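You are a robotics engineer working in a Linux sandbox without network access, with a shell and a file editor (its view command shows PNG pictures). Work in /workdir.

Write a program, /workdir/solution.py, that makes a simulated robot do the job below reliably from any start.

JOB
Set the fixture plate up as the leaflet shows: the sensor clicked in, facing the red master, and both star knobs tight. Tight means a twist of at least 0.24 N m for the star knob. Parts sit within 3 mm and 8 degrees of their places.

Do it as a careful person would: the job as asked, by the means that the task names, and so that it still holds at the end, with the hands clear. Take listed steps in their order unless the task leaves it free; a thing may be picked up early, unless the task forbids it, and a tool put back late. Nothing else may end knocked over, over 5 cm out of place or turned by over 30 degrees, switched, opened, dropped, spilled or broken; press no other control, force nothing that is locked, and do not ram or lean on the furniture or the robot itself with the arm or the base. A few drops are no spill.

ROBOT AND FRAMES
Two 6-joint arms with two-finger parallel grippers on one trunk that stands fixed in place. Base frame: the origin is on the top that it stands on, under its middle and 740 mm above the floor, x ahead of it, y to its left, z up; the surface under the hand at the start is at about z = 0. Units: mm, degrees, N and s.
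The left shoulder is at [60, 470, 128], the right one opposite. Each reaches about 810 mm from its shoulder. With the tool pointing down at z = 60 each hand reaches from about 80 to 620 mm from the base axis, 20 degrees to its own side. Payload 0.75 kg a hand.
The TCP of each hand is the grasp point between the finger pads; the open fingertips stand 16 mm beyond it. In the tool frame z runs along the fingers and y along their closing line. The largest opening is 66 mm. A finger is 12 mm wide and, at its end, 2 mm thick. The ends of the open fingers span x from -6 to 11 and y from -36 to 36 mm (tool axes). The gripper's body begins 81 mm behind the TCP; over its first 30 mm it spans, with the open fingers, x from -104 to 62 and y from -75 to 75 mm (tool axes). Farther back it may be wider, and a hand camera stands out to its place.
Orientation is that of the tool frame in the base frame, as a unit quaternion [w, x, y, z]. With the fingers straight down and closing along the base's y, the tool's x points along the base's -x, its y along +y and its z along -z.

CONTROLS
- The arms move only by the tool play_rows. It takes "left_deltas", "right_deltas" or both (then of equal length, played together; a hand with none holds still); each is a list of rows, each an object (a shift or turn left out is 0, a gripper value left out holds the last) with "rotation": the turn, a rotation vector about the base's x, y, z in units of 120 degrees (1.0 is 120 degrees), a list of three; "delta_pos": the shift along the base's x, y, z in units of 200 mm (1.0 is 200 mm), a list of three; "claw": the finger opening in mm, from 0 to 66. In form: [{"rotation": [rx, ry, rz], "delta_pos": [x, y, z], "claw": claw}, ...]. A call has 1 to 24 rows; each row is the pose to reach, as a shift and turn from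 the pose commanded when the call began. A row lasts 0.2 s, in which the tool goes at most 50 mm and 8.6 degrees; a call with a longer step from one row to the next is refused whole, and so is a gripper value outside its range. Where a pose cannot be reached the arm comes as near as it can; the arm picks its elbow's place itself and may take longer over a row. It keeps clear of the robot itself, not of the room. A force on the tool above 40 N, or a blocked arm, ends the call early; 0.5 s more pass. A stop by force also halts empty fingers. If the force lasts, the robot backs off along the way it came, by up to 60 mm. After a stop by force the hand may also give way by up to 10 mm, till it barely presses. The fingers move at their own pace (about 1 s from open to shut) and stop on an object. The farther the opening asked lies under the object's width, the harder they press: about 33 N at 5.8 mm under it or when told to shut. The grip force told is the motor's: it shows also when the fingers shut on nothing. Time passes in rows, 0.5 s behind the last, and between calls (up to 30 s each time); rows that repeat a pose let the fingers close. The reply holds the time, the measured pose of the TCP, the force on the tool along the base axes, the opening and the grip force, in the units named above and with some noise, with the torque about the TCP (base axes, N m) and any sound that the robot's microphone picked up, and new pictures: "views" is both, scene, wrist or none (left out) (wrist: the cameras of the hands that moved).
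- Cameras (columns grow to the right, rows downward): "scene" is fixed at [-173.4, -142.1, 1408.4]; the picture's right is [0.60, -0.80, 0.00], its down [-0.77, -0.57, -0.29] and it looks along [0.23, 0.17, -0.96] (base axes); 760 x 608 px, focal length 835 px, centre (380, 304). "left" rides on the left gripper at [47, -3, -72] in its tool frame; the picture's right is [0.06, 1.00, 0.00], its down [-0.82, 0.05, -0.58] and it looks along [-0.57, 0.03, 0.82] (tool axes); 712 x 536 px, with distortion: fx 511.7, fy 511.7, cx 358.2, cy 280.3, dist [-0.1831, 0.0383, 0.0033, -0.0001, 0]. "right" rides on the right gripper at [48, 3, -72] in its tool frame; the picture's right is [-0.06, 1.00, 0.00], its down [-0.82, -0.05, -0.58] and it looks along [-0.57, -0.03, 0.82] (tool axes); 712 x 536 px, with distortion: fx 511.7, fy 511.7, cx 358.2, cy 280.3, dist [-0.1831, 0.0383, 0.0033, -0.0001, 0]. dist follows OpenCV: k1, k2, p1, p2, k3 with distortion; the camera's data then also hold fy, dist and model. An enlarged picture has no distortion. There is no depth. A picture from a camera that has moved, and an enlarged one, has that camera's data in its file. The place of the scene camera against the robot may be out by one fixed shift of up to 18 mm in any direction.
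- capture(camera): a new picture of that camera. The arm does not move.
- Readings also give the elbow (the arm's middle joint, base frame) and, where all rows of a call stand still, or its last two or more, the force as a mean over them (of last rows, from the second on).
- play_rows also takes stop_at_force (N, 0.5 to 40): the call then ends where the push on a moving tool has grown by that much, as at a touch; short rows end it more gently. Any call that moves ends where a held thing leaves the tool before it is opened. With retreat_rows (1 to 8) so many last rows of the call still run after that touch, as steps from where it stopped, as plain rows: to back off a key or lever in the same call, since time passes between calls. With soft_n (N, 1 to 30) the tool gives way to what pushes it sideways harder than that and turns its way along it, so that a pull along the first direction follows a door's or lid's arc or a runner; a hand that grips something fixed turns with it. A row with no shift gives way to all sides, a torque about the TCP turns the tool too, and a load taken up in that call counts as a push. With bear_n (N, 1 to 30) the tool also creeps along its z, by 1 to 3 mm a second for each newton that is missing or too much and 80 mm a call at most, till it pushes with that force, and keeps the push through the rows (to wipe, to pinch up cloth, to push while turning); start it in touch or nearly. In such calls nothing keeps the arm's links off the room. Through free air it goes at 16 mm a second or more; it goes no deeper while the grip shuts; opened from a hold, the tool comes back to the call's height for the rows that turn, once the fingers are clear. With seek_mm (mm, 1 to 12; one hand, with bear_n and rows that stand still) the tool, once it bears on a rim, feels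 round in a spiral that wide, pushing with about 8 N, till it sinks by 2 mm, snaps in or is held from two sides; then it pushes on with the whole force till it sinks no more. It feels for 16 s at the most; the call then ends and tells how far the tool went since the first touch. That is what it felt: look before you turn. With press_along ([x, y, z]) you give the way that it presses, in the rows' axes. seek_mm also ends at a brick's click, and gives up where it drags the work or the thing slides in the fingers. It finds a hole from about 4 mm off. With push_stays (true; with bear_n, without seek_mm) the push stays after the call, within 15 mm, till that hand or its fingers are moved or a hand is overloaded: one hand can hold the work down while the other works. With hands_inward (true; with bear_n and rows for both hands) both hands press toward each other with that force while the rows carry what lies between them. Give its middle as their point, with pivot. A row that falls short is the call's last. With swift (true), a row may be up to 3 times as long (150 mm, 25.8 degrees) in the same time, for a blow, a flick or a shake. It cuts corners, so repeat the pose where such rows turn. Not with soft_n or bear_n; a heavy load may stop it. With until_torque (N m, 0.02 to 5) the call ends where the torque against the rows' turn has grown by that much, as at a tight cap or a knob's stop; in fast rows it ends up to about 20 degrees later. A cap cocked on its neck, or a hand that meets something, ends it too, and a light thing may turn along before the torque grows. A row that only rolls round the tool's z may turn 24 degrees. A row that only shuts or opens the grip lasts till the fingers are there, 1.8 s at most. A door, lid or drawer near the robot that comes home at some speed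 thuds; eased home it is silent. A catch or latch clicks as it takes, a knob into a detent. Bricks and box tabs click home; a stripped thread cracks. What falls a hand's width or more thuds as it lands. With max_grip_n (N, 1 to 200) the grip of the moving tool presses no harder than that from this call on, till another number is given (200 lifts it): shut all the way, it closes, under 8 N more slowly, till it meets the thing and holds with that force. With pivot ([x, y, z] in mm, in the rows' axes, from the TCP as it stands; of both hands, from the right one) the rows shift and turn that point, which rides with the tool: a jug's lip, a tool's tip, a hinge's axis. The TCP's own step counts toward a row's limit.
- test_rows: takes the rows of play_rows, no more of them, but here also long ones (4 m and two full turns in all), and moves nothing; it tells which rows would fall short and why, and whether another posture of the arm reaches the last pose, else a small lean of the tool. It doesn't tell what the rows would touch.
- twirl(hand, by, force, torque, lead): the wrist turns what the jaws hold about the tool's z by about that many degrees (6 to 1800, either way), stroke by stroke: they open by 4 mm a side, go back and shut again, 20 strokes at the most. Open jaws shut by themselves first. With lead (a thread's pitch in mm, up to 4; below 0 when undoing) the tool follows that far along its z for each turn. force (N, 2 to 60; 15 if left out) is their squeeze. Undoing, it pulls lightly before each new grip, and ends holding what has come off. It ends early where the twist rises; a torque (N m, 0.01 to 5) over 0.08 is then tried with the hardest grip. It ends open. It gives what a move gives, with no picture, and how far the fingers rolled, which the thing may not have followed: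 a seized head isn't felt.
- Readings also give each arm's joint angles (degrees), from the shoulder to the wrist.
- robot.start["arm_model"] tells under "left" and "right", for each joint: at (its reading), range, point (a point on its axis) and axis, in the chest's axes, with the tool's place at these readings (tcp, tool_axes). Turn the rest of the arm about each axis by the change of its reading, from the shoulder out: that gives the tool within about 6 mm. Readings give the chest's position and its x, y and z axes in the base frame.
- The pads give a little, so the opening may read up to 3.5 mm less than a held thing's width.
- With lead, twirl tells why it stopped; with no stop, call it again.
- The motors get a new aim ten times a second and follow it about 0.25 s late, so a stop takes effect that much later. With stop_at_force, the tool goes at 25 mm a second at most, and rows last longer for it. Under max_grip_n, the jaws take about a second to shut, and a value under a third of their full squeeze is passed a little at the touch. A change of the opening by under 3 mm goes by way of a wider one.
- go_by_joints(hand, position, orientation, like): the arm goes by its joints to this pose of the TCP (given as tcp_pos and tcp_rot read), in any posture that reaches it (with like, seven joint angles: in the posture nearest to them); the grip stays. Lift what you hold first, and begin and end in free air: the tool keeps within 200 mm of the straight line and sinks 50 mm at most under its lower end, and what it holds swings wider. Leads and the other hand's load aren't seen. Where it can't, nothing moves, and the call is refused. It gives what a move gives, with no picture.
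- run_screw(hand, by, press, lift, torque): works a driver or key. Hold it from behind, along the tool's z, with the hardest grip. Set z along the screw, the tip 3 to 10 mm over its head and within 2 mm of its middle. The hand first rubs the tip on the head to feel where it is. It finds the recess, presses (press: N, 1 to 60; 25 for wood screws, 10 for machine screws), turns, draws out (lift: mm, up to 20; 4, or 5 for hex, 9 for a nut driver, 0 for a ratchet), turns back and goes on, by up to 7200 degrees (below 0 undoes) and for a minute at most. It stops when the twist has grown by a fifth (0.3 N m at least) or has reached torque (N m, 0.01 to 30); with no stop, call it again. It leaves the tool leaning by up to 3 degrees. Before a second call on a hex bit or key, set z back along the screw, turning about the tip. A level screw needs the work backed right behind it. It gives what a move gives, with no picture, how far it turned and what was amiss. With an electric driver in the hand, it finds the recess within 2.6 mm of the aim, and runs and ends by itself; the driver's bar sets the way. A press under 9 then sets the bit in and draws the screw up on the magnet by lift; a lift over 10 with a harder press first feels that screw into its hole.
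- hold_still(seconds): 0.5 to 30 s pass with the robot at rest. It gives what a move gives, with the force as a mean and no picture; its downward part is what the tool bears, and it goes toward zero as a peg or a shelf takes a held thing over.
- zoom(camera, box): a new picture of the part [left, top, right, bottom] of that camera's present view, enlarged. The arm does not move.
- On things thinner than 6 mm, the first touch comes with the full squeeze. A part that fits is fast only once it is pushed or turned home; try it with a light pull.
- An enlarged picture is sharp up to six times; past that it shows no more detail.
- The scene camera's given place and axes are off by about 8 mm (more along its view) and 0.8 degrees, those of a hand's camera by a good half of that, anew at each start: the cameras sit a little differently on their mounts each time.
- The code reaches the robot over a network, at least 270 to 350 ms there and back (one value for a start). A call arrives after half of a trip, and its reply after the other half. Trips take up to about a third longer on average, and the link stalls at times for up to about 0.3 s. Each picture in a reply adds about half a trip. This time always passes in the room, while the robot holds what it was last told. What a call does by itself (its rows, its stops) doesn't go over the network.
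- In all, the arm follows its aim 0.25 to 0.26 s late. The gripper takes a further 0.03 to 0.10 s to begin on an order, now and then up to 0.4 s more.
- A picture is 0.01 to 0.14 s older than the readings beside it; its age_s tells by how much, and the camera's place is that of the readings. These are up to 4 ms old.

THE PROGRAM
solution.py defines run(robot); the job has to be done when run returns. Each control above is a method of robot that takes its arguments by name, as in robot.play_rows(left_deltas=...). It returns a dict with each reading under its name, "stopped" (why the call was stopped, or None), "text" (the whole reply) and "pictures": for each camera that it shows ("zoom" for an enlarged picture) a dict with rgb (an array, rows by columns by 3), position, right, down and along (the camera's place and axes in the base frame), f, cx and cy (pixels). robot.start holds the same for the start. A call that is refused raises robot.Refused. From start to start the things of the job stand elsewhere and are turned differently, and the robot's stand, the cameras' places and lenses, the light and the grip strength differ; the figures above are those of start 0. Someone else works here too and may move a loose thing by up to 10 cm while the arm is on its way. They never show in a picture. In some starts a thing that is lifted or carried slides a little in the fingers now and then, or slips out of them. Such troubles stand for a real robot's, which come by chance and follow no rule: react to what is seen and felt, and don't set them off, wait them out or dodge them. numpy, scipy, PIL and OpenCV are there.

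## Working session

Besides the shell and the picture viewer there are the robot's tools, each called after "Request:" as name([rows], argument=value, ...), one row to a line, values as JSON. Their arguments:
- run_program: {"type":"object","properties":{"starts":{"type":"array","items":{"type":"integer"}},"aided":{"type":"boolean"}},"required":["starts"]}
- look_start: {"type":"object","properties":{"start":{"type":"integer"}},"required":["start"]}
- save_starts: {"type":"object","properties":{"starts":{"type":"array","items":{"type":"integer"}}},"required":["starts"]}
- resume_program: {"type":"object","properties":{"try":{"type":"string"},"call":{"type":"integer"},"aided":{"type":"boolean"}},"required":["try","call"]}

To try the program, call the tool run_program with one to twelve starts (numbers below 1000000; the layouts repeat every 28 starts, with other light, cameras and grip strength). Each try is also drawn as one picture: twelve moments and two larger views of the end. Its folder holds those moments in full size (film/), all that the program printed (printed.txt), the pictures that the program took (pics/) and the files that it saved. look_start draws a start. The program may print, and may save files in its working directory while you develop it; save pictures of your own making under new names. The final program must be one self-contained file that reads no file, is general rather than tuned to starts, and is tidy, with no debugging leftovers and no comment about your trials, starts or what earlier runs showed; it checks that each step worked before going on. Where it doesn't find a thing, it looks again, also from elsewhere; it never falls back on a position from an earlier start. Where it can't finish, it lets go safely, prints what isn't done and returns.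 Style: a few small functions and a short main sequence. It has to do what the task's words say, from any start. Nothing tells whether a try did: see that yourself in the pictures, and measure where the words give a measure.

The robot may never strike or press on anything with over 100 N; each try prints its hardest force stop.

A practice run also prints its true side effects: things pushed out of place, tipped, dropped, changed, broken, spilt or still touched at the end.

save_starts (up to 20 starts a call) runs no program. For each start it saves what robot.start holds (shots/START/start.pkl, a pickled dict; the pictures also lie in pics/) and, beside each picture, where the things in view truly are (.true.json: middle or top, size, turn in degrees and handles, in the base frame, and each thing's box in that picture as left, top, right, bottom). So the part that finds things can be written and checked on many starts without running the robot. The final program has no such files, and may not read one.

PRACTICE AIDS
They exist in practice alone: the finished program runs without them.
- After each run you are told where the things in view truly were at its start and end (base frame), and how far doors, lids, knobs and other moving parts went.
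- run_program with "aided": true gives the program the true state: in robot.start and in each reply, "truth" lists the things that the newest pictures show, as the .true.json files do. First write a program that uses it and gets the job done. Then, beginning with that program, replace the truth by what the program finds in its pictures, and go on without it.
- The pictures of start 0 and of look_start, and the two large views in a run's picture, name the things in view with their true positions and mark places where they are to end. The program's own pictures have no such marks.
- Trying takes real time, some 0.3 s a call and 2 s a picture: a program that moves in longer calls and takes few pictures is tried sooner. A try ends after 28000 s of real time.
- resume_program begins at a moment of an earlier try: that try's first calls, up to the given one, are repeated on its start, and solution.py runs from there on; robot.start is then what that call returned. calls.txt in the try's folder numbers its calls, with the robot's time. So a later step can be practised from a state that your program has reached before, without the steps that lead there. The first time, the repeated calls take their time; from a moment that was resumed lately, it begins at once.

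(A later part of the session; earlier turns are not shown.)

Request:
run_program(starts=[196,197,198,199,200,201,202,203,210,211,212,213])

```text
start 196: the program ran to its end; ended at 1502 s after 860 calls; force stops 0; side effects: none; picture: runs/030_start196/film.png
truly, at the start (base frame, mm): rest pin middle [171.0, 34.0, 12.0], turned 150.0 degrees; rest pin middle [300.0, 328.0, 12.0], turned -37.0 degrees; heel post middle [144.0, 333.0, 27.0], turned -8.0 degrees; heel post middle [217.0, 62.0, 27.0], turned 45.0 degrees; orange corner locator middle [365.0, 232.0, 12.0], turned -130.0 degrees; blue corner locator middle [437.0, -42.0, 12.0], turned -150.0 degrees; blue corner locator middle [403.0, 315.0, 12.0], turned 99.0 degrees; blue corner locator middle [470.0, 85.0, 12.0], turned -4.0 degrees; sensor holder middle [219.0, 493.0, 14.0], turned 94.0 degrees; setting master middle [224.0, -361.0, 26.0], turned 18.0 degrees; clamp strap middle [197.0, -159.0, 6.0], turned -86.0 degrees; clamp strap middle [92.0, -111.0, 6.0], turned -46.0 degrees; part sensor middle [252.0, 430.0, 21.0], turned -165.0 degrees; star knob middle [267.0, -182.0, 13.0], turned 6.0 degrees; star knob middle [480.0, -255.0, 13.0], turned 180.0 degrees; pin rack middle [230.0, 290.0, 9.0], turned -90.0 degrees
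truly, at the end (base frame, mm): rest pin middle [300.0, -42.0, 32.0], turned -119.0 degrees; rest pin middle [276.0, 42.0, 32.0], turned -162.0 degrees; rest pin middle [324.0, 42.0, 32.0], turned 70.0 degrees; heel post middle [293.0, 154.0, 15.0], turned -58.0 degrees; heel post middle [183.0, 62.0, 9.0], turned 92.0 degrees; orange corner locator middle [264.0, 51.0, 44.0], turned -90.0 degrees; blue corner locator middle [336.0, -52.0, 44.0], turned 91.0 degrees; blue corner locator middle [337.0, 51.0, 44.0], turned 180.0 degrees; blue corner locator middle [263.0, -52.0, 44.0], turned 0.0 degrees; sensor holder middle [362.0, 1.0, 46.0], turned -90.0 degrees; setting master middle [224.0, -361.0, 26.0], turned 18.0 degrees; clamp strap middle [197.0, -159.0, 6.0], turned -86.0 degrees; clamp strap middle [92.0, -111.0, 6.0], turned -46.0 degrees; part sensor middle [362.0, 1.0, 59.0], turned -90.0 degrees; star knob middle [267.0, -182.0, 13.0], turned 6.0 degrees; star knob middle [480.0, -255.0, 13.0], turned 180.0 degrees
TEST: letting go of the orange corner locator
Step 2: the orange corner locator has left the left hand.
Step 5: the heel post is not seen where it was.
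Step 5: the heel post is not seen where it was.
TEST: letting go of the heel post
Step 5: the heel post has left the left hand.
Step 5: the heel post is not seen where it was.
Step 5: the heel post is not seen where it was.
Looking round: the right arm finds no way to [ 411. -551.  235.].
Looking round: the right arm finds no way to [  69. -263.  290.].
Looking round: the right arm finds no way to [ 234. -300.  321.].
Looking round: the right arm finds no way to [ 132. -313.  317.].
Looking round: the right arm finds no way to [ 509. -550.  300.].
Looking round: the right arm finds no way to [ -11. -561.  301.].
Looking round: the right arm finds no way to [ -41. -643.  278.].
Looking round: the right arm finds no way to [ 348. -531.  296.].
Looking round: the right arm finds no way to [ 418. -302.  297.].
Looking round: the right arm finds no way to [ 452. -103.  278.].
Looking round: the right arm finds no way to [ 113. -156.  313.].
Looking round: the right arm finds no way to [ 490. -465.  311.].
Looking round: the right arm finds no way to [ 542. -420.  262.].
Looking round: the right arm finds no way to [ 350. -500.  230.].
Looking round: the right arm finds no way to [ 350. -500.  230.].
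Looking round: the right arm finds no way to [ 350. -500.  230.].
Looking round: the right arm finds no way to [ 350. -500.  230.].
Looking round: the right arm finds no way to [ 350. -500.  230.].
Looking round: the right arm finds no way to [ 350. -500.  230.].
Looking round: the right arm finds no way to [ 350. -500.  230.].
Looking round: the right arm finds no way to [ 350. -500.  230.].
Looking round: the right arm finds no way to [ 350. -500.  230.].
Looking round: the right arm finds no way to [ 350. -500.  230.].
Step 5: the right arm finds no way to [ 350. -500.  230.].
Step 5: the right arm finds no way to [ 350. -500.  230.].
Step 5: the right arm finds no way to [ 350. -500.  230.].
Step 5: the right arm finds no way to [ 350. -500.  230.].
Stopped: too much has gone wrong.
Clearing the hands: the right arm finds no way to [ 350. -500.  230.].
Not done: heel post, heel post, master, clamp strap, clamp strap, star knob, star knob.

start 197: the program ran to its end; ended at 2076 s after 1110 calls; force stops 0; side effects: none; picture: runs/030_start197/film.png
truly, at the start (base frame, mm): rest pin middle [312.0, 152.0, 12.0], turned -72.0 degrees; rest pin middle [302.0, 236.0, 12.0], turned -27.0 degrees; rest pin middle [311.0, 114.0, 12.0], turned 124.0 degrees; heel post middle [176.0, 192.0, 27.0], turned -150.0 degrees; heel post middle [407.0, 317.0, 27.0], turned -117.0 degrees; orange corner locator middle [358.0, 203.0, 12.0], turned -88.0 degrees; blue corner locator middle [430.0, 171.0, 12.0], turned 92.0 degrees; blue corner locator middle [173.0, 301.0, 12.0], turned 97.0 degrees; blue corner locator middle [161.0, -57.0, 12.0], turned -136.0 degrees; sensor holder middle [249.0, 368.0, 14.0], turned 128.0 degrees; setting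 master middle [351.0, -465.0, 26.0], turned -40.0 degrees; clamp strap middle [249.0, -324.0, 6.0], turned -92.0 degrees; clamp strap middle [152.0, -265.0, 6.0], turned -50.0 degrees; part sensor middle [145.0, 99.0, 21.0], turned -124.0 degrees; star knob middle [194.0, -191.0, 13.0], turned -70.0 degrees; star knob middle [392.0, -249.0, 13.0], turned -28.0 degrees
truly, at the end (base frame, mm): rest pin middle [276.0, -58.0, 32.0], turned -14.0 degrees; rest pin middle [300.0, -142.0, 32.0], turned -137.0 degrees; rest pin middle [324.0, -58.0, 32.0], turned 63.0 degrees; heel post middle [300.0, -201.0, 48.0], turned -130.0 degrees; heel post middle [300.0, 2.0, 48.0], turned -11.0 degrees; orange corner locator middle [264.0, -48.0, 44.0], turned -89.0 degrees; blue corner locator middle [337.0, -48.0, 44.0], turned -180.0 degrees; blue corner locator middle [337.0, -152.0, 44.0], turned 90.0 degrees; blue corner locator middle [263.0, -151.0, 44.0], turned 0.0 degrees; sensor holder middle [362.0, -99.0, 46.0], turned -90.0 degrees; setting master middle [301.0, -99.0, 70.0], turned -90.0 degrees; clamp strap middle [300.0, -173.0, 70.0], turned 90.0 degrees; clamp strap middle [301.0, -25.0, 70.0], turned -90.0 degrees; part sensor middle [362.0, -99.0, 59.0], turned -90.0 degrees; star knob middle [300.0, -172.0, 88.0], turned 159.0 degrees; star knob middle [300.0, -28.0, 88.0], turned 49.0 degrees
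TEST: letting go of the rest pin
Step 1: the rest pin has left the left hand.
TEST: letting go of the sensor
Step 4: the sensor has left the right hand.
Step 5: the heel post has left the left hand.
TEST: letting go of the heel post
Step 5: the heel post has left the left hand.
Step 6: the master is not seen where it was.
The fixture is set up.

start 198: the program ran to its end; ended at 1932 s after 1044 calls; force stops 0; side effects: none; picture: runs/030_start198/film.png
truly, at the start (base frame, mm): rest pin middle [214.0, 24.0, 12.0], turned 87.0 degrees; rest pin middle [276.0, 403.0, 12.0], turned 21.0 degrees; rest pin middle [314.0, 355.0, 12.0], turned 103.0 degrees; heel post middle [342.0, 424.0, 27.0], turned 159.0 degrees; heel post middle [395.0, 217.0, 27.0], turned 71.0 degrees; orange corner locator middle [109.0, 360.0, 12.0], turned 180.0 degrees; blue corner locator middle [80.0, 211.0, 12.0], turned 129.0 degrees; blue corner locator middle [110.0, 28.0, 12.0], turned -149.0 degrees; blue corner locator middle [405.0, 359.0, 12.0], turned 54.0 degrees; sensor holder middle [441.0, 256.0, 14.0], turned 179.0 degrees; setting master middle [68.0, -308.0, 26.0], turned 0.0 degrees; clamp strap middle [164.0, -207.0, 6.0], turned -142.0 degrees; clamp strap middle [445.0, -348.0, 6.0], turned -90.0 degrees; part sensor middle [427.0, -44.0, 21.0], turned -132.0 degrees; star knob middle [361.0, -179.0, 13.0], turned -130.0 degrees; star knob middle [413.0, 64.0, 13.0], turned 169.0 degrees
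truly, at the end (base frame, mm): heel post middle [300.0, -102.0, 48.0], turned -108.0 degrees; heel post middle [300.0, 102.0, 48.0], turned 161.0 degrees; orange corner locator middle [264.0, 52.0, 44.0], turned -89.0 degrees; blue corner locator middle [337.0, -52.0, 44.0], turned 90.0 degrees; blue corner locator middle [337.0, 51.0, 44.0], turned 179.0 degrees; blue corner locator middle [263.0, -52.0, 44.0], turned 0.0 degrees; sensor holder middle [362.0, 0.0, 46.0], turned -90.0 degrees; setting master middle [300.0, 1.0, 70.0], turned -91.0 degrees; clamp strap middle [299.0, -74.0, 70.0], turned 92.0 degrees; clamp strap middle [300.0, 75.0, 70.0], turned -90.0 degrees; part sensor middle [362.0, 0.0, 59.0], turned -90.0 degrees; star knob middle [300.0, -72.0, 88.0], turned 107.0 degrees; star knob middle [300.0, 72.0, 88.0], turned 111.0 degrees; pin rack middle [230.0, 290.0, 9.0], turned -90.0 degrees
TEST: letting go of the rest pin
Step 1: the rest pin has left the right hand.
Step 2: the orange corner locator has slid too far in the fingers.
Step 2: the orange corner locator lies otherwise than it seemed.
Step 2: the orange corner locator lies otherwise than it seemed.
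Step 2: the fingers shut to 15.4 mm on the orange corner locator.
Step 2: the orange corner locator does not sit in the fingers as it was taken.
Step 2: the orange corner locator lies otherwise than it seemed.
Step 2: the orange corner locator lies otherwise than it seemed.
TEST: letting go of the clamp strap
Step 7: the clamp strap has left the right hand.
The fixture is set up.

start 199: the program ran to its end; ended at 2513 s after 1322 calls; force stops 0; side effects: none; picture: runs/030_start199/film.png
truly, at the start (base frame, mm): rest pin middle [409.0, 198.0, 12.0], turned -130.0 degrees; rest pin middle [192.0, 488.0, 12.0], turned -101.0 degrees; rest pin middle [153.0, 55.0, 12.0], turned -104.0 degrees; heel post middle [242.0, 211.0, 12.0], turned 7.0 degrees; heel post middle [205.0, 112.0, 27.0], turned 118.0 degrees; orange corner locator middle [105.0, 78.0, 12.0], turned -142.0 degrees; blue corner locator middle [459.0, 5.0, 12.0], turned 124.0 degrees; blue corner locator middle [342.0, 323.0, 12.0], turned 137.0 degrees; blue corner locator middle [405.0, 483.0, 12.0], turned 119.0 degrees; sensor holder middle [76.0, 325.0, 14.0], turned -33.0 degrees; setting master middle [523.0, -201.0, 26.0], turned 144.0 degrees; clamp strap middle [268.0, -131.0, 6.0], turned 6.0 degrees; clamp strap middle [223.0, -319.0, 6.0], turned -96.0 degrees; part sensor middle [294.0, 210.0, 21.0], turned -95.0 degrees; star knob middle [394.0, -151.0, 13.0], turned 51.0 degrees; star knob middle [26.0, -238.0, 13.0], turned -101.0 degrees
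truly, at the end (base frame, mm): heel post middle [300.0, -52.0, 48.0], turned 95.0 degrees; heel post middle [300.0, 152.0, 48.0], turned -179.0 degrees; orange corner locator middle [263.0, 102.0, 44.0], turned -88.0 degrees; blue corner locator middle [337.0, 102.0, 44.0], turned 179.0 degrees; blue corner locator middle [337.0, -2.0, 44.0], turned 90.0 degrees; blue corner locator middle [263.0, -2.0, 44.0], turned 0.0 degrees; sensor holder middle [362.0, 50.0, 46.0], turned -90.0 degrees; setting master middle [300.0, 51.0, 70.0], turned -91.0 degrees; clamp strap middle [300.0, 123.0, 70.0], turned -89.0 degrees; clamp strap middle [301.0, -23.0, 70.0], turned 90.0 degrees; part sensor middle [362.0, 50.0, 59.0], turned -90.0 degrees; star knob middle [300.0, -22.0, 88.0], turned -67.0 degrees; star knob middle [300.0, 122.0, 88.0], turned -1.0 degrees; pin rack middle [241.0, 341.0, 9.0], turned -87.0 degrees
Step 1: the rest pin is not seen where it was.
TEST: letting go of the sensor holder
Step 3: the sensor holder has left the left hand.
TEST: letting go of the sensor
Step 4: the sensor has left the left hand.
Step 4: the sensor lies otherwise than it seemed.
Step 4: the fingers shut to 0.2 mm on the sensor.
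Step 4: the sensor is not seen where it was.
TEST: letting go of the heel post
Step 5: the heel post has left the left hand.
The fixture is set up.

start 200: the program ran to its end; ended at 2062 s after 1100 calls; force stops 0; side effects: none; picture: runs/030_start200/film.png
truly, at the start (base frame, mm): rest pin middle [267.0, 114.0, 12.0], turned 128.0 degrees; rest pin middle [76.0, -30.0, 12.0], turned 32.0 degrees; rest pin middle [166.0, -63.0, 12.0], turned 66.0 degrees; heel post middle [45.0, 251.0, 27.0], turned 55.0 degrees; heel post middle [29.0, 116.0, 27.0], turned -128.0 degrees; orange corner locator middle [140.0, 87.0, 12.0], turned -129.0 degrees; blue corner locator middle [254.0, 255.0, 12.0], turned 117.0 degrees; blue corner locator middle [345.0, 345.0, 12.0], turned -9.0 degrees; blue corner locator middle [250.0, 188.0, 12.0], turned -174.0 degrees; sensor holder middle [385.0, 196.0, 14.0], turned 97.0 degrees; setting master middle [367.0, -376.0, 26.0], turned -61.0 degrees; clamp strap middle [103.0, -160.0, 6.0], turned -105.0 degrees; clamp strap middle [377.0, -193.0, 6.0], turned -115.0 degrees; part sensor middle [469.0, 292.0, 21.0], turned 115.0 degrees; star knob middle [-5.0, -186.0, 13.0], turned 156.0 degrees; leaflet middle [548.0, -2.0, 133.0], turned -85.0 degrees
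truly, at the end (base frame, mm): heel post middle [250.0, 52.0, 48.0], turned -45.0 degrees; heel post middle [250.0, -152.0, 48.0], turned -18.0 degrees; orange corner locator middle [213.0, 2.0, 44.0], turned -91.0 degrees; blue corner locator middle [287.0, -102.0, 44.0], turned 90.0 degrees; blue corner locator middle [213.0, -102.0, 44.0], turned 0.0 degrees; blue corner locator middle [287.0, 2.0, 44.0], turned 180.0 degrees; sensor holder middle [312.0, -50.0, 46.0], turned -90.0 degrees; setting master middle [251.0, -50.0, 70.0], turned -90.0 degrees; clamp strap middle [250.0, 24.0, 70.0], turned -89.0 degrees; clamp strap middle [250.0, -123.0, 70.0], turned 90.0 degrees; part sensor middle [312.0, -50.0, 59.0], turned -90.0 degrees; star knob middle [250.0, -122.0, 88.0], turned 46.0 degrees; star knob middle [250.0, 22.0, 88.0], turned -3.0 degrees; pin rack middle [180.0, 240.0, 9.0], turned -90.0 degrees
Step 1: the rest pin is not seen where it was.
TEST: letting go of the heel post
Step 5: it is still between the fingers.
TEST: letting go of the master
Step 6: the master has left the right hand.
TEST: letting go of the star knob
Step 8: the star knob has left the right hand.
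Step 8: the star knob is not seen where it was.
Step 8: the star knob is not seen where it was.
Step 8: the star knob is not seen where it was.
The fixture is set up.

start 201: the program ran to its end; ended at 2347 s after 1322 calls; force stops 0; side effects: none; picture: runs/030_start201/film.png
truly, at the start (base frame, mm): rest pin middle [290.0, 129.0, 12.0], turned -8.0 degrees; rest pin middle [426.0, 76.0, 12.0], turned 77.0 degrees; rest pin middle [167.0, -116.0, 12.0], turned -100.0 degrees; heel post middle [222.0, 71.0, 13.0], turned 50.0 degrees; heel post middle [282.0, 286.0, 27.0], turned 65.0 degrees; orange corner locator middle [150.0, -3.0, 12.0], turned -35.0 degrees; blue corner locator middle [422.0, -107.0, 12.0], turned 69.0 degrees; blue corner locator middle [420.0, 152.0, 12.0], turned -8.0 degrees; blue corner locator middle [435.0, 22.0, 12.0], turned 165.0 degrees; sensor holder middle [124.0, 340.0, 14.0], turned -95.0 degrees; setting master middle [410.0, -331.0, 26.0], turned -28.0 degrees; clamp strap middle [245.0, -474.0, 6.0], turned -29.0 degrees; clamp strap middle [275.0, -300.0, 6.0], turned 152.0 degrees; part sensor middle [304.0, 93.0, 21.0], turned -91.0 degrees; star knob middle [176.0, -335.0, 13.0], turned 34.0 degrees; star knob middle [117.0, -169.0, 13.0], turned 174.0 degrees
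truly, at the end (base frame, mm): heel post middle [300.0, -202.0, 48.0], turned 119.0 degrees; heel post middle [300.0, 2.0, 48.0], turned -153.0 degrees; orange corner locator middle [264.0, -48.0, 44.0], turned -90.0 degrees; blue corner locator middle [337.0, -152.0, 44.0], turned 90.0 degrees; blue corner locator middle [263.0, -152.0, 44.0], turned 0.0 degrees; blue corner locator middle [337.0, -49.0, 44.0], turned 180.0 degrees; sensor holder middle [362.0, -100.0, 46.0], turned -90.0 degrees; setting master middle [300.0, -101.0, 70.0], turned -90.0 degrees; clamp strap middle [301.0, -173.0, 70.0], turned 90.0 degrees; clamp strap middle [301.0, -25.0, 70.0], turned -90.0 degrees; part sensor middle [362.0, -100.0, 59.0], turned -90.0 degrees; star knob middle [300.0, -28.0, 88.0], turned -68.0 degrees; star knob middle [334.0, -355.0, 13.0], turned -8.0 degrees; pin rack middle [230.0, 190.0, 9.0], turned -90.0 degrees
Step 1: the rest pin is not seen where it was.
Step 1: the rest pin has left the right hand.
TEST: letting go of the sensor
Step 4: the sensor has left the right hand.
Step 4: no arm could bring a sensor to its seat from where it was.
Step 4: no arm could bring a sensor to its seat from where it was.
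TEST: letting go of the heel post
Step 5: it is still between the fingers.
Step 6: the master has left the right hand.
TEST: letting go of the star knob
Step 8: the star knob has left the right hand.
Step 8: no arm could bring a star knob to its seat from where it was.
Step 8: the star knob is not seen where it was.
Step 8: the star knob is not seen where it was.
Step 8: the star knob is not seen where it was.
Step 8: the star knob is not seen where it was.
Step 8: the star knob is not seen where it was.
Step 8: the fingers shut to 27.1 mm on the star knob.
Step 8: the star knob has left the right hand.
Step 8: the star knob is not seen where it was.
Step 8: the star knob is not seen where it was.
Stopped: too much has gone wrong.
Not done: star knob.

start 202: the program ran to its end; ended at 1650 s after 923 calls; force stops 0; side effects: none; picture: runs/030_start202/film.png
truly, at the start (base frame, mm): rest pin middle [219.0, 68.0, 12.0], turned 57.0 degrees; rest pin middle [399.0, 307.0, 12.0], turned -60.0 degrees; rest pin middle [457.0, 289.0, 12.0], turned 112.0 degrees; heel post middle [73.0, 98.0, 27.0], turned -15.0 degrees; heel post middle [277.0, 149.0, 27.0], turned 142.0 degrees; orange corner locator middle [236.0, 439.0, 12.0], turned -156.0 degrees; blue corner locator middle [207.0, 148.0, 12.0], turned -171.0 degrees; blue corner locator middle [386.0, 216.0, 12.0], turned 84.0 degrees; blue corner locator middle [467.0, 93.0, 12.0], turned -166.0 degrees; sensor holder middle [361.0, 415.0, 14.0], turned 69.0 degrees; setting master middle [410.0, -266.0, 26.0], turned -69.0 degrees; clamp strap middle [418.0, -145.0, 6.0], turned -132.0 degrees; clamp strap middle [279.0, -327.0, 6.0], turned 68.0 degrees; part sensor middle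 [405.0, 43.0, 21.0], turned 51.0 degrees; star knob middle [164.0, 91.0, 13.0], turned 108.0 degrees; star knob middle [409.0, -61.0, 13.0], turned 68.0 degrees
truly, at the end (base frame, mm): heel post middle [300.0, -102.0, 48.0], turned 119.0 degrees; heel post middle [300.0, 102.0, 48.0], turned -45.0 degrees; orange corner locator middle [263.0, 52.0, 44.0], turned -89.0 degrees; blue corner locator middle [337.0, -51.0, 44.0], turned 90.0 degrees; blue corner locator middle [337.0, 52.0, 44.0], turned -180.0 degrees; blue corner locator middle [264.0, -52.0, 44.0], turned 1.0 degrees; sensor holder middle [362.0, 0.0, 46.0], turned -90.0 degrees; setting master middle [301.0, 0.0, 70.0], turned -90.0 degrees; clamp strap middle [301.0, -73.0, 70.0], turned 90.0 degrees; clamp strap middle [301.0, 75.0, 70.0], turned -90.0 degrees; part sensor middle [362.0, 0.0, 59.0], turned -90.0 degrees; star knob middle [300.0, 72.0, 88.0], turned 169.0 degrees; star knob middle [300.0, -72.0, 88.0], turned 112.0 degrees; pin rack middle [230.0, 290.0, 9.0], turned -90.0 degrees
Step 1: the rest pin is not seen in its seat.
TEST: letting go of the master
Step 6: the master has left the right hand.
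TEST: letting go of the clamp strap
Step 7: the clamp strap has left the right hand.
The fixture is set up.

start 203: the program ran to its end; ended at 1663 s after 941 calls; force stops 0; side effects: none; picture: runs/030_start203/film.png
truly, at the start (base frame, mm): rest pin middle [430.0, 320.0, 12.0], turned 154.0 degrees; rest pin middle [268.0, 187.0, 12.0], turned 15.0 degrees; rest pin middle [355.0, 448.0, 12.0], turned 172.0 degrees; heel post middle [216.0, 65.0, 27.0], turned 180.0 degrees; heel post middle [209.0, 144.0, 27.0], turned 160.0 degrees; orange corner locator middle [130.0, 122.0, 12.0], turned -48.0 degrees; blue corner locator middle [129.0, 27.0, 12.0], turned 97.0 degrees; blue corner locator middle [274.0, 434.0, 12.0], turned -61.0 degrees; blue corner locator middle [155.0, 267.0, 12.0], turned -143.0 degrees; sensor holder middle [320.0, 343.0, 14.0], turned -157.0 degrees; setting master middle [478.0, -282.0, 26.0], turned -76.0 degrees; clamp strap middle [114.0, -263.0, 6.0], turned -173.0 degrees; clamp strap middle [432.0, 95.0, 6.0], turned 51.0 degrees; part sensor middle [211.0, -12.0, 21.0], turned 132.0 degrees; star knob middle [198.0, -311.0, 13.0], turned -137.0 degrees; star knob middle [298.0, -248.0, 13.0], turned 88.0 degrees
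truly, at the end (base frame, mm): heel post middle [300.0, 102.0, 48.0], turned -89.0 degrees; heel post middle [300.0, -102.0, 48.0], turned -105.0 degrees; orange corner locator middle [263.0, 52.0, 44.0], turned -90.0 degrees; blue corner locator middle [263.0, -52.0, 44.0], turned 0.0 degrees; blue corner locator middle [337.0, 52.0, 44.0], turned 180.0 degrees; blue corner locator middle [337.0, -52.0, 44.0], turned 90.0 degrees; sensor holder middle [362.0, 0.0, 46.0], turned -90.0 degrees; setting master middle [300.0, 0.0, 70.0], turned -90.0 degrees; clamp strap middle [300.0, -74.0, 70.0], turned 90.0 degrees; clamp strap middle [301.0, 73.0, 70.0], turned -89.0 degrees; part sensor middle [362.0, 0.0, 59.0], turned -90.0 degrees; star knob middle [300.0, 72.0, 88.0], turned -67.0 degrees; star knob middle [300.0, -72.0, 88.0], turned -86.0 degrees; pin rack middle [230.0, 290.0, 9.0], turned -90.0 degrees
TEST: letting go of the master
Step 6: the master has left the right hand.
TEST: letting go of the star knob
Step 8: the star knob has left the right hand.
The fixture is set up.

start 210: the program ran to its end; ended at 1949 s after 1057 calls; force stops 0; side effects: none; picture: runs/030_start210/film.png
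truly, at the start (base frame, mm): rest pin middle [428.0, 12.0, 12.0], turned 153.0 degrees; rest pin middle [392.0, 299.0, 12.0], turned -129.0 degrees; rest pin middle [287.0, 165.0, 12.0], turned 94.0 degrees; heel post middle [118.0, 175.0, 27.0], turned -84.0 degrees; heel post middle [185.0, 40.0, 27.0], turned 132.0 degrees; orange corner locator middle [419.0, 128.0, 12.0], turned 89.0 degrees; blue corner locator middle [419.0, 339.0, 12.0], turned 93.0 degrees; blue corner locator middle [249.0, 491.0, 12.0], turned 81.0 degrees; blue corner locator middle [463.0, 225.0, 12.0], turned -56.0 degrees; sensor holder middle [346.0, 492.0, 14.0], turned 162.0 degrees; setting master middle [428.0, -367.0, 26.0], turned 48.0 degrees; clamp strap middle [267.0, -177.0, 6.0], turned 147.0 degrees; clamp strap middle [274.0, -279.0, 6.0], turned 45.0 degrees; part sensor middle [463.0, 54.0, 21.0], turned -93.0 degrees; star knob middle [150.0, -15.0, 13.0], turned 134.0 degrees; star knob middle [236.0, -386.0, 13.0], turned -91.0 degrees
truly, at the end (base frame, mm): heel post middle [300.0, 102.0, 48.0], turned -169.0 degrees; heel post middle [300.0, -102.0, 48.0], turned -45.0 degrees; orange corner locator middle [264.0, 52.0, 44.0], turned -89.0 degrees; blue corner locator middle [263.0, -52.0, 44.0], turned 0.0 degrees; blue corner locator middle [337.0, 52.0, 44.0], turned 180.0 degrees; blue corner locator middle [337.0, -52.0, 44.0], turned 90.0 degrees; sensor holder middle [362.0, 0.0, 46.0], turned -90.0 degrees; setting master middle [301.0, 1.0, 70.0], turned -90.0 degrees; clamp strap middle [300.0, -74.0, 70.0], turned 90.0 degrees; clamp strap middle [300.0, 75.0, 70.0], turned -89.0 degrees; part sensor middle [362.0, 0.0, 59.0], turned -90.0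 degrees; star knob middle [300.0, 72.0, 88.0], turned -130.0 degrees; star knob middle [300.0, -72.0, 88.0], turned 104.0 degrees; pin rack middle [320.0, 309.0, 9.0], turned -111.0 degrees
TEST: letting go of the rest pin
Step 1: the rest pin has left the left hand.
TEST: letting go of the sensor
Step 4: the sensor has left the left hand.
TEST: letting go of the heel post
Step 5: it is still between the fingers.
Step 5: the heel post is not seen where it was.
The fixture is set up.

start 211: the program ran to its end; ended at 1742 s after 959 calls; force stops 0; side effects: none; picture: runs/030_start211/film.png
truly, at the start (base frame, mm): rest pin middle [239.0, 324.0, 12.0], turned 151.0 degrees; rest pin middle [112.0, 283.0, 12.0], turned 179.0 degrees; heel post middle [258.0, 268.0, 27.0], turned 44.0 degrees; heel post middle [460.0, 341.0, 27.0], turned 100.0 degrees; orange corner locator middle [356.0, 231.0, 12.0], turned 120.0 degrees; blue corner locator middle [94.0, 147.0, 12.0], turned -96.0 degrees; blue corner locator middle [46.0, 287.0, 12.0], turned 69.0 degrees; blue corner locator middle [396.0, 341.0, 12.0], turned -109.0 degrees; sensor holder middle [372.0, 67.0, 14.0], turned -143.0 degrees; setting master middle [83.0, -295.0, 26.0], turned 49.0 degrees; clamp strap middle [138.0, -4.0, 6.0], turned 70.0 degrees; clamp strap middle [293.0, -154.0, 6.0], turned -91.0 degrees; part sensor middle [336.0, 435.0, 21.0], turned -111.0 degrees; star knob middle [207.0, -122.0, 13.0], turned -42.0 degrees; star knob middle [305.0, -276.0, 13.0], turned 126.0 degrees; leaflet middle [551.0, 30.0, 133.0], turned -89.0 degrees
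truly, at the end (base frame, mm): heel post middle [250.0, -52.0, 48.0], turned 135.0 degrees; heel post middle [250.0, 152.0, 48.0], turned -166.0 degrees; orange corner locator middle [214.0, 101.0, 44.0], turned -90.0 degrees; blue corner locator middle [214.0, -2.0, 44.0], turned 0.0 degrees; blue corner locator middle [287.0, -2.0, 44.0], turned 90.0 degrees; blue corner locator middle [287.0, 102.0, 44.0], turned 180.0 degrees; sensor holder middle [312.0, 50.0, 46.0], turned -90.0 degrees; setting master middle [250.0, 49.0, 70.0], turned -90.0 degrees; clamp strap middle [250.0, -24.0, 70.0], turned 90.0 degrees; clamp strap middle [251.0, 123.0, 70.0], turned -90.0 degrees; part sensor middle [312.0, 50.0, 59.0], turned -90.0 degrees; star knob middle [250.0, -22.0, 88.0], turned 116.0 degrees; star knob middle [250.0, 122.0, 88.0], turned -138.0 degrees; pin rack middle [180.0, 340.0, 9.0], turned -90.0 degrees
TEST: letting go of the rest pin
Step 1: the rest pin has left the left hand.
TEST: letting go of the heel post
Step 5: the heel post has left the left hand.
Step 7: the clamp strap has left the right hand.
TEST: letting go of the clamp strap
Step 7: the clamp strap has left the right hand.
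Step 7: the clamp strap is not seen where it was.
Step 7: no arm could bring a clamp strap to its seat from where it was.
The fixture is set up.

start 212: the program ran to its end; ended at 3024 s after 1555 calls; force stops 1, the hardest at 40 N; side effects: none; picture: runs/030_start212/film.png
truly, at the start (base frame, mm): rest pin middle [394.0, 164.0, 12.0], turned -12.0 degrees; rest pin middle [453.0, 424.0, 12.0], turned -147.0 degrees; rest pin middle [431.0, 180.0, 12.0], turned 50.0 degrees; heel post middle [367.0, 248.0, 27.0], turned -78.0 degrees; heel post middle [150.0, 167.0, 27.0], turned -127.0 degrees; orange corner locator middle [400.0, -133.0, 12.0], turned 151.0 degrees; blue corner locator middle [90.0, 12.0, 12.0], turned -95.0 degrees; blue corner locator middle [298.0, 457.0, 12.0], turned 136.0 degrees; blue corner locator middle [75.0, 250.0, 12.0], turned -37.0 degrees; sensor holder middle [320.0, 370.0, 14.0], turned 21.0 degrees; setting master middle [400.0, -265.0, 26.0], turned -112.0 degrees; clamp strap middle [408.0, -434.0, 6.0], turned 40.0 degrees; clamp strap middle [192.0, -286.0, 6.0], turned -7.0 degrees; part sensor middle [162.0, 324.0, 21.0], turned 93.0 degrees; star knob middle [168.0, -76.0, 13.0], turned 128.0 degrees; star knob middle [142.0, -177.0, 13.0], turned -97.0 degrees
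truly, at the end (base frame, mm): heel post middle [300.0, -102.0, 48.0], turned 16.0 degrees; heel post middle [300.0, 102.0, 48.0], turned 134.0 degrees; orange corner locator middle [263.0, 52.0, 44.0], turned -89.0 degrees; blue corner locator middle [337.0, -51.0, 44.0], turned 90.0 degrees; blue corner locator middle [263.0, -51.0, 44.0], turned 0.0 degrees; blue corner locator middle [337.0, 52.0, 44.0], turned 180.0 degrees; sensor holder middle [362.0, 0.0, 46.0], turned -90.0 degrees; setting master middle [301.0, 1.0, 70.0], turned -90.0 degrees; clamp strap middle [300.0, -73.0, 70.0], turned 91.0 degrees; clamp strap middle [301.0, 75.0, 70.0], turned -90.0 degrees; part sensor middle [362.0, 0.0, 59.0], turned -90.0 degrees; star knob middle [300.0, -72.0, 88.0], turned -12.0 degrees; star knob middle [300.0, 72.0, 88.0], turned -22.0 degrees; pin rack middle [230.0, 290.0, 9.0], turned -90.0 degrees
TEST: letting go of the blue corner locator
Step 2: the blue corner locator has left the left hand.
TEST: letting go of the sensor
Step 4: it is still between the fingers.
Step 4: no arm could bring a sensor to its seat from where it was.
Step 4: no arm could bring a sensor to its seat from where it was.
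Step 4: no arm could bring a sensor to its seat from where it was.
Step 4: no arm could bring a sensor to its seat from where it was.
Step 4: the sensor lies otherwise than it seemed.
Step 4: the sensor lies otherwise than it seemed.
TEST: letting go of the heel post
Step 5: the heel post has left the left hand.
Step 5: the heel post has slid too far in the fingers.
Step 5: no arm could bring a heel post to its seat from where it was.
Step 5: the left arm finds no way to [313. 105.  94.].
The fixture is set up.

start 213: the program ran to its end; ended at 1833 s after 1053 calls; force stops 0; side effects: none; picture: runs/030_start213/film.png
truly, at the start (base frame, mm): rest pin middle [325.0, 276.0, 12.0], turned 164.0 degrees; rest pin middle [330.0, 391.0, 12.0], turned -15.0 degrees; rest pin middle [439.0, 389.0, 12.0], turned -18.0 degrees; heel post middle [401.0, 103.0, 27.0], turned 88.0 degrees; heel post middle [112.0, 73.0, 27.0], turned 113.0 degrees; orange corner locator middle [393.0, 186.0, 12.0], turned -59.0 degrees; blue corner locator middle [297.0, 331.0, 12.0], turned -165.0 degrees; blue corner locator middle [475.0, 485.0, 12.0], turned 101.0 degrees; blue corner locator middle [386.0, 348.0, 12.0], turned -21.0 degrees; sensor holder middle [205.0, 455.0, 14.0], turned -40.0 degrees; setting master middle [296.0, -225.0, 26.0], turned 17.0 degrees; clamp strap middle [174.0, -25.0, 6.0], turned 129.0 degrees; clamp strap middle [52.0, -125.0, 6.0], turned -41.0 degrees; part sensor middle [373.0, 294.0, 21.0], turned -81.0 degrees; star knob middle [406.0, -376.0, 13.0], turned -86.0 degrees; star knob middle [87.0, -257.0, 13.0], turned 176.0 degrees
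truly, at the end (base frame, mm): heel post middle [300.0, 102.0, 48.0], turned 105.0 degrees; heel post middle [300.0, -102.0, 48.0], turned -164.0 degrees; orange corner locator middle [263.0, 51.0, 44.0], turned -90.0 degrees; blue corner locator middle [337.0, 51.0, 44.0], turned -180.0 degrees; blue corner locator middle [337.0, -52.0, 44.0], turned 90.0 degrees; blue corner locator middle [263.0, -52.0, 44.0], turned 0.0 degrees; sensor holder middle [362.0, 0.0, 46.0], turned -90.0 degrees; setting master middle [301.0, 0.0, 70.0], turned -90.0 degrees; clamp strap middle [300.0, -73.0, 70.0], turned 90.0 degrees; clamp strap middle [301.0, 75.0, 70.0], turned -90.0 degrees; part sensor middle [362.0, 0.0, 59.0], turned -90.0 degrees; star knob middle [300.0, 72.0, 88.0], turned -15.0 degrees; star knob middle [300.0, -72.0, 88.0], turned 51.0 degrees; pin rack middle [230.0, 290.0, 9.0], turned -90.0 degrees
TEST: letting go of the orange corner locator
Step 2: the orange corner locator has left the left hand.
TEST: letting go of the blue corner locator
Step 2: the blue corner locator has left the left hand.
TEST: letting go of the heel post
Step 5: the heel post has left the left hand.
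Step 5: the heel post is not seen where it was.
The fixture is set up.
```

```bash
cd /workdir; grep -n 'heel post' runs/030_start196/log.txt | head -3 | cut -c1-100; awk '/^== .* heel post/{f=1} f' runs/030_start196/log.txt | grep -v 'lost?' | cut -c1-230 | head -60
```

```text
8:TODROP ['heel post', 'orange corner locator', 'master']
248:== 991 heel post right final 0.25 [224.7 59.1 11.0] 0 > [305.1 -106.2 32.0] 0 tilt 0 0 w 18
250:!! 1005 Step 5: the heel post is not seen where it was.
== 991 heel post right final 0.25 [224.7 59.1 11.0] 0 > [305.1 -106.2 32.0] 0 tilt 0 0 w 18
  sight 0.18 157 [0.6 1.0 -0.1] [0.2 -0.2 1.0] #66
!! 1005 Step 5: the heel post is not seen where it was.
identify 3 1020 0.56 2 views 0 s post[191.2 59.7 9.0]90
  may False 8 173 [161.6 333.6 31.6] 27
  may False 8 -172 [161.5 334.3 31.6] 27
  may False 8 68 [157.6 331.3 31.6] 27
  may True 8 83 [158.4 331.1 31.6] 27
== 1020 heel post left final 0.49 [158.7 333.9 11.0] 0 > [308.3 97.8 32.0] 0 tilt 8 8 w 18
  sight 0.28 110 [-0.9 -2.2 -0.1] [0.1 -0.1 -0.1] #67
!! 1025 Step 5: the heel post is not seen where it was.
identify 4 1042 0.56 2 views 0 s post[159.2 333.1 27.0]0
  may True 8 128 [161.0 330.9 31.6] 27
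== 1042 heel post left final 0.49 [159.2 333.1 11.0] 0 > [308.3 97.8 32.0] 0 tilt 8 8 w 18
  sight 0.54 109 [-0.9 -2.0 0.7] [0.3 0.2 -0.1] #68
  sight 0.59 111 [-0.3 -0.0 0.7] [0.0 -0.1 -0.2] #69
  creep [0.3 -0.2 0.6] [-0.0 -0.1 -0.4]
  withdraw 3.40 [0.6 0.2 -0.5]
  took 16.40 16.40
!! 1070 TEST: letting go of the heel post
!! 1071 Step 5: the heel post has left the left hand.
identify 5 1080 0.56 2 views 1 s post[305.2 143.6 9.0]90
  may True 38 -179 [188.5 59.7 19.2] 27
== 1080 heel post left final 11.46 [307.6 127.8 9.0] 90 > [308.3 97.8 32.0] 0 tilt 37 52 w 18
  sight 0.32 123 [0.3 0.8 0.0] [-0.3 -0.0 -1.0] #70
!! 1094 Step 5: the heel post is not seen where it was.
identify 6 1105 0.56 2 views 0 s post[303.4 140.8 13.0]90
  may True 38 -179 [188.5 59.7 19.2] 27
== 1105 heel post left final 12.21 [305.0 124.9 12.9] 90 > [308.3 97.8 32.0] 0 tilt 37 52 w 18
  sight 0.35 149 [0.9 0.9 2.8] [-1.2 -0.3 0.5] #71
!! 1129 Step 5: the heel post is not seen where it was.
identify 7 1148 0.56 2 views 7 s post NONE
identify 8 1174 0.47 5 views 13 s post NONE
  1290 play_rows {} F [0.0 0.0 1.4] w 66.00 q6 -8.44 None right hand out of reach, approached as far as the arm can: row 2 (row 2: joint 6 at its end (1 is at the shoulder); short by 22.0 mm and 8.0 degrees)
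  short [130.5 -269.7 44.9] [-2.8 4.6 175.4] [140.4 -64.4 120.5 5.2 161.4 -8.4] right hand out of reach, approached as far as the arm can: row 2 (row 2: joint 6 at its end (1 is at the shoulder); short by 22.0 mm and 8.0 degrees)
  1295 play_rows {} F [-0.1 -0.1 4.0] w 66.00 q6 106.59 None right hand out of reach, approached as far as the arm can: row 16 (row 16: joint 6 at its end (1 is at the shoulder); short by 9.0 mm and 2.0 degrees)
  short [54.8 -182.6 61.5] [12.4 22.2 55.0] [118.4 -43.8 84.4 104.4 120.9 106.6] right hand out of reach, approached as far as the arm can: row 16 (row 16: joint 6 at its end (1 is at the shoulder); short by 9.0 mm and 2.0 degrees
  1296 play_rows {} F [-1.8 -1.5 -2.9] w 66.00 q6 107.94 None right hand out of reach, approached as far as the arm can: row 1 (row 1: joint 6 at its end (1 is at the shoulder); short by 17.0 mm and 5.0 degrees)
  short [-159.0 -468.5 -22.9] [51.5 -2.0 118.8] [116.7 -42.9 83.6 105.8 121.9 107.9] right hand out of reach, approached as far as the arm can: row 1 (row 1: joint 6 at its end (1 is at the shoulder); short by 17.0 mm and 5.0 degr
!! 1296 Looking round: the right arm finds no way to [ 411. -551.  235.].
identify 9 1297 0.47 29 views 17 s post NONE
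  1316 play_rows {} F [-1.2 -1.0 1.3] w 66.00 q6 109.04 None right hand out of reach, approached as far as the arm can: row 1 (row 1: joint 6 at its end (1 is at the shoulder); short by 21.0 mm and 5.0 degrees)
  short [-125.6 -332.3 274.3] [31.0 62.9 93.3] [113.8 -41.9 83.2 106.7 122.8 109.0] right hand out of reach, approached as far as the arm can: row 1 (row 1: joint 6 at its end (1 is at the shoulder); short by 21.0 mm and 5.0 degre
  1317 play_rows {} F [0.9 -0.2 -6.0] w 66.00 q6 117.55 None right hand out of reach, approached as far as the arm can: row 2 (row 2: joint 6 at its end (1 is at the shoulder); short by 35.0 mm and 7.0 degrees)
  short [-138.1 -336.6 231.0] [23.6 61.6 93.4] [112.3 -35.9 76.2 111.7 120.2 117.6] right hand out of reach, approached as far as the arm can: row 2 (row 2: joint 6 at its end (1 is at the shoulder); short by 35.0 mm and 7.0 degre
  1318 play_rows {} F [-1.5 0.5 -6.0] w 66.00 q6 122.91 None right hand out of reach, approached as far as the arm can: row 1 (row 1: joint 6 at its end (1 is at the shoulder); short by 10.0 mm and 3.0 degrees)
  short [-140.2 -312.7 293.2] [22.0 65.3 86.8] [110.4 -32.7 71.6 115.0 117.9 122.9] right hand out of reach, approached as far as the arm can: row 1 (row 1: joint 6 at its end (1 is at the shoulder); short by 10.0 mm and 3.0 degre
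!! 1318 Looking round: the right arm finds no way to [  69. -263.  290.].
  1320 play_rows {} F [-0.9 -0.1 -2.3] w 66.00 q6 123.26 None right hand out of reach, approached as far as the arm can: row 1 (row 1: joint 6 at its end (1 is at the shoulder); short by 18.0 mm and 5.0 degrees)
  short [-214.0 -325.6 240.4] [47.0 36.2 137.3] [109.6 -32.5 71.2 115.3 117.7 123.3] right hand out of reach, approached as far as the arm can: row 1 (row 1: joint 6 at its end (1 is at the shoulder); short by 18.0 mm and 5.0 degr
  1321 play_rows {} F [-0.5 0.3 -6.2] w 66.00 q6 125.45 None right hand out of reach, approached as far as the arm can: row 1 (row 1: joint 6 at its end (1 is at the shoulder); short by 18.0 mm and 5.0 degrees)
  short [-124.0 -334.9 61.4] [35.2 26.0 114.6] [108.1 -30.5 69.1 117.0 117.4 125.5] right hand out of reach, approached as far as the arm can: row 1 (row 1: joint 6 at its end (1 is at the shoulder); short by 18.0 mm and 5.0 degre
  1322 play_rows {} F [-0.9 -0.1 -8.0] w 66.00 q6 136.85 None right hand out of reach, approached as far as the arm can: row 2 (row 2: joint 6 at its end (1 is at the shoulder); short by 33.0 mm and 8.0 degrees)
  short [-112.0 -311.0 83.4] [-2.5 28.4 109.8] [108.6 -24.1 58.0 122.8 111.7 136.8] right hand out of reach, approached as far as the arm can: row 2 (row 2: joint 6 at its end (1 is at the shoulder); short by 33.0 mm and 8.0 degre
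!! 1322 Looking round: the right arm finds no way to [ 234. -300.  321.].
  1324 play_rows {} F [-1.0 -1.0 -6.2] w 66.00 q6 136.89 None right hand out of reach, approached as far as the arm can: row 1 (row 1: joint 6 at its end (1 is at the shoulder); short by 10.0 mm and 3.0 degrees)
  short [-212.7 -226.9 351.5] [48.4 58.4 122.6] [107.0 -23.8 57.6 122.2 111.4 136.9] right hand out of reach, approached as far as the arm can: row 1 (row 1: joint 6 at its end (1 is at the shoulder); short by 10.0 mm and 3.0 degr
  1326 play_rows {} F [0.2 -0.1 -7.6] w 66.00 q6 138.06 None right hand out of reach, approached as far as the arm can: row 1 (row 1: joint 6 at its end (1 is at the shoulder); short by 21.0 mm and 7.0 degrees)
  short [-225.2 -229.0 266.9] [41.4 57.2 124.1] [106.7 -22.7 56.4 122.6 110.9 138.1] right hand out of reach, approached as far as the arm can: row 1 (row 1: joint 6 at its end (1 is at the shoulder); short by 21.0 mm and 7.0 degr
  1327 play_rows {} F [0.8 0.1 -5.8] w 66.00 q6 139.61 None right hand out of reach, approached as far as the arm can: row 1 (row 1: joint 6 at its end (1 is at the shoulder); short by 4.0 mm and 3.0 degrees)
```

```bash
cd /workdir; awk '/letting go of the star knob/{f=1} f' runs/030_start201/log.txt | grep -vE 'lost\?|play_rows|creep|withdraw|may ' | cut -c1-170 | head -80
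```

```text
!! 1780 TEST: letting go of the star knob
!! 1782 Step 8: the star knob has left the right hand.
identify 9 1797 0.56 2 views 8 s knob NONE
identify 10 1814 0.47 4 views 8 s knob[363.7 -19.5 48.7]89
drag_clear
  sight 0.47 110 [-0.3 0.1 0.6] [1.8 2.8 1.3] #116
  sight 0.44 108 [-0.1 -0.1 -0.4] [-0.8 0.1 0.6] #117
!! 1850 Step 8: no arm could bring a star knob to its seat from where it was.
identify 11 1859 0.56 2 views 1 s knob[486.3 19.9 12.0]180
== 1859 star knob right final 0.33 [178.0 -330.8 0.0] 0 > [300.8 -23.3 76.0] 0 tilt 0 0 w 28
  sight 0.58 120 [-0.2 0.0 1.2] [-0.2 0.4 -0.6] #118
  sight 0.54 118 [-0.4 -0.1 -0.3] [0.3 0.1 0.7] #119
  took 27.10 27.10
  measure_load 0.52 66 [-0.8 0.2 -0.4] [-0.7 0.5 -0.1] #120
  plate_in 0.43 395 [0.7 0.3 0.1] [-0.0 0.1 -0.2] #121
  plate_in 0.53 492 [0.8 -0.1 1.0] [0.3 0.1 -0.2] #122
  check_seated 0.60 113 [-0.2 -0.2 0.1] [-0.4 -0.5 20.5] #123
== 2015 star knob left STOP 73.88 [486.3 19.9 24.0] 180 > [90.0 60.0 24.0] 180 tilt 15 15 w 17
  sight 0.41 130 [-0.8 -0.3 0.3] [-0.0 -0.4 -0.3] #124
  sight 0.38 128 [-0.3 0.0 0.4] [0.1 -0.4 0.4] #125
  took 18.10 18.10
  measure_load 0.35 68 [-0.7 1.0 0.6] [0.7 1.2 0.3] #126
== 2078 star knob right STOP 61.53 [90.1 58.6 24.0] 180 > [351.1 -334.6 14.3] 90 tilt 38 53 w 32
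  sight 0.26 124 [2.9 5.5 -0.1] [-0.1 0.4 1.3] #127
!! 2084 Step 8: the star knob is not seen where it was.
identify 12 2090 0.56 2 views 0 s knob[90.9 65.9 12.0]180
== 2090 star knob right STOP 70.58 [90.9 65.9 24.0] 180 > [340.0 -330.0 24.0] 180 tilt 0 0 w 17
  sight 0.31 114 [-0.1 -0.3 0.2] [-0.0 -0.5 -0.6] #128
!! 2097 Step 8: the star knob is not seen where it was.
identify 13 2121 0.56 2 views 0 s knob[91.4 66.2 12.0]180
== 2121 star knob right STOP 70.58 [91.4 66.2 24.0] 180 > [340.0 -330.0 24.0] 180 tilt 0 0 w 17
  sight 0.34 123 [-0.6 -1.0 0.9] [-0.2 0.0 -0.3] #129
!! 2133 Step 8: the star knob is not seen where it was.
identify 14 2144 0.56 2 views 0 s knob[91.1 66.1 12.0]180
== 2144 star knob right STOP 72.08 [91.1 66.1 24.0] 180 > [340.0 -330.0 24.0] 180 tilt 0 0 w 17
  sight 0.30 114 [-0.5 -0.8 0.0] [0.4 -0.6 0.2] #130
!! 2156 Step 8: the star knob is not seen where it was.
identify 15 2174 0.56 2 views 0 s knob[91.0 65.1 12.0]180
== 2181 star knob right STOP 72.08 [91.0 65.1 24.0] 180 > [340.0 -330.0 24.0] 180 tilt 0 0 w 17
  sight 0.36 127 [0.1 0.4 0.7] [0.2 -0.5 -2.3] #131
!! 2187 Step 8: the star knob is not seen where it was.
identify 16 2198 0.56 2 views 0 s knob[91.2 66.3 12.0]180
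== 2198 star knob right STOP 72.81 [91.2 66.3 24.0] 180 > [340.0 -330.0 24.0] 180 tilt 15 15 w 17
  sight 0.38 128 [0.2 -0.8 1.4] [-0.0 0.1 -0.2] #132
  sight 0.37 127 [0.5 -0.3 0.8] [0.1 0.3 -0.1] #133
!! 2238 Step 8: the fingers shut to 27.1 mm on the star knob.
== 2238 star knob right STOP 73.24 [91.9 65.1 26.1] 180 > [340.0 -330.0 24.0] 180 tilt 0 0 w 28
  sight 0.44 126 [-1.2 1.2 0.2] [0.1 -0.4 0.9] #134
  sight 0.38 125 [-0.1 0.1 -0.0] [-0.0 -0.2 0.3] #135
  took 27.30 27.30
!! 2288 Step 8: the star knob has left the right hand.
identify 17 2304 0.56 2 views 0 s knob[336.5 -349.6 12.0]180
== 2304 star knob right STOP 61.08 [336.5 -349.6 24.0] 180 > [351.1 -334.6 14.3] 90 tilt 37 53 w 32
  sight 0.32 118 [-0.1 0.1 0.1] [-0.2 -0.0 0.7] #136
!! 2315 Step 8: the star knob is not seen where it was.
identify 18 2329 0.56 2 views 0 s knob[336.5 -349.7 12.0]180
== 2329 star knob right STOP 61.08 [336.5 -349.7 24.0] 180 > [351.1 -334.6 14.3] 90 tilt 37 53 w 32
  sight 0.29 119 [-0.2 0.7 -0.1] [-0.2 -0.2 -0.1] #137
!! 2343 Step 8: the star knob is not seen where it was.
!! 2343 Stopped: too much has gone wrong.
!! 2346 Not done: star knob.
end 2346 s sim 1282 calls 2781 s real 173 cpu
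```

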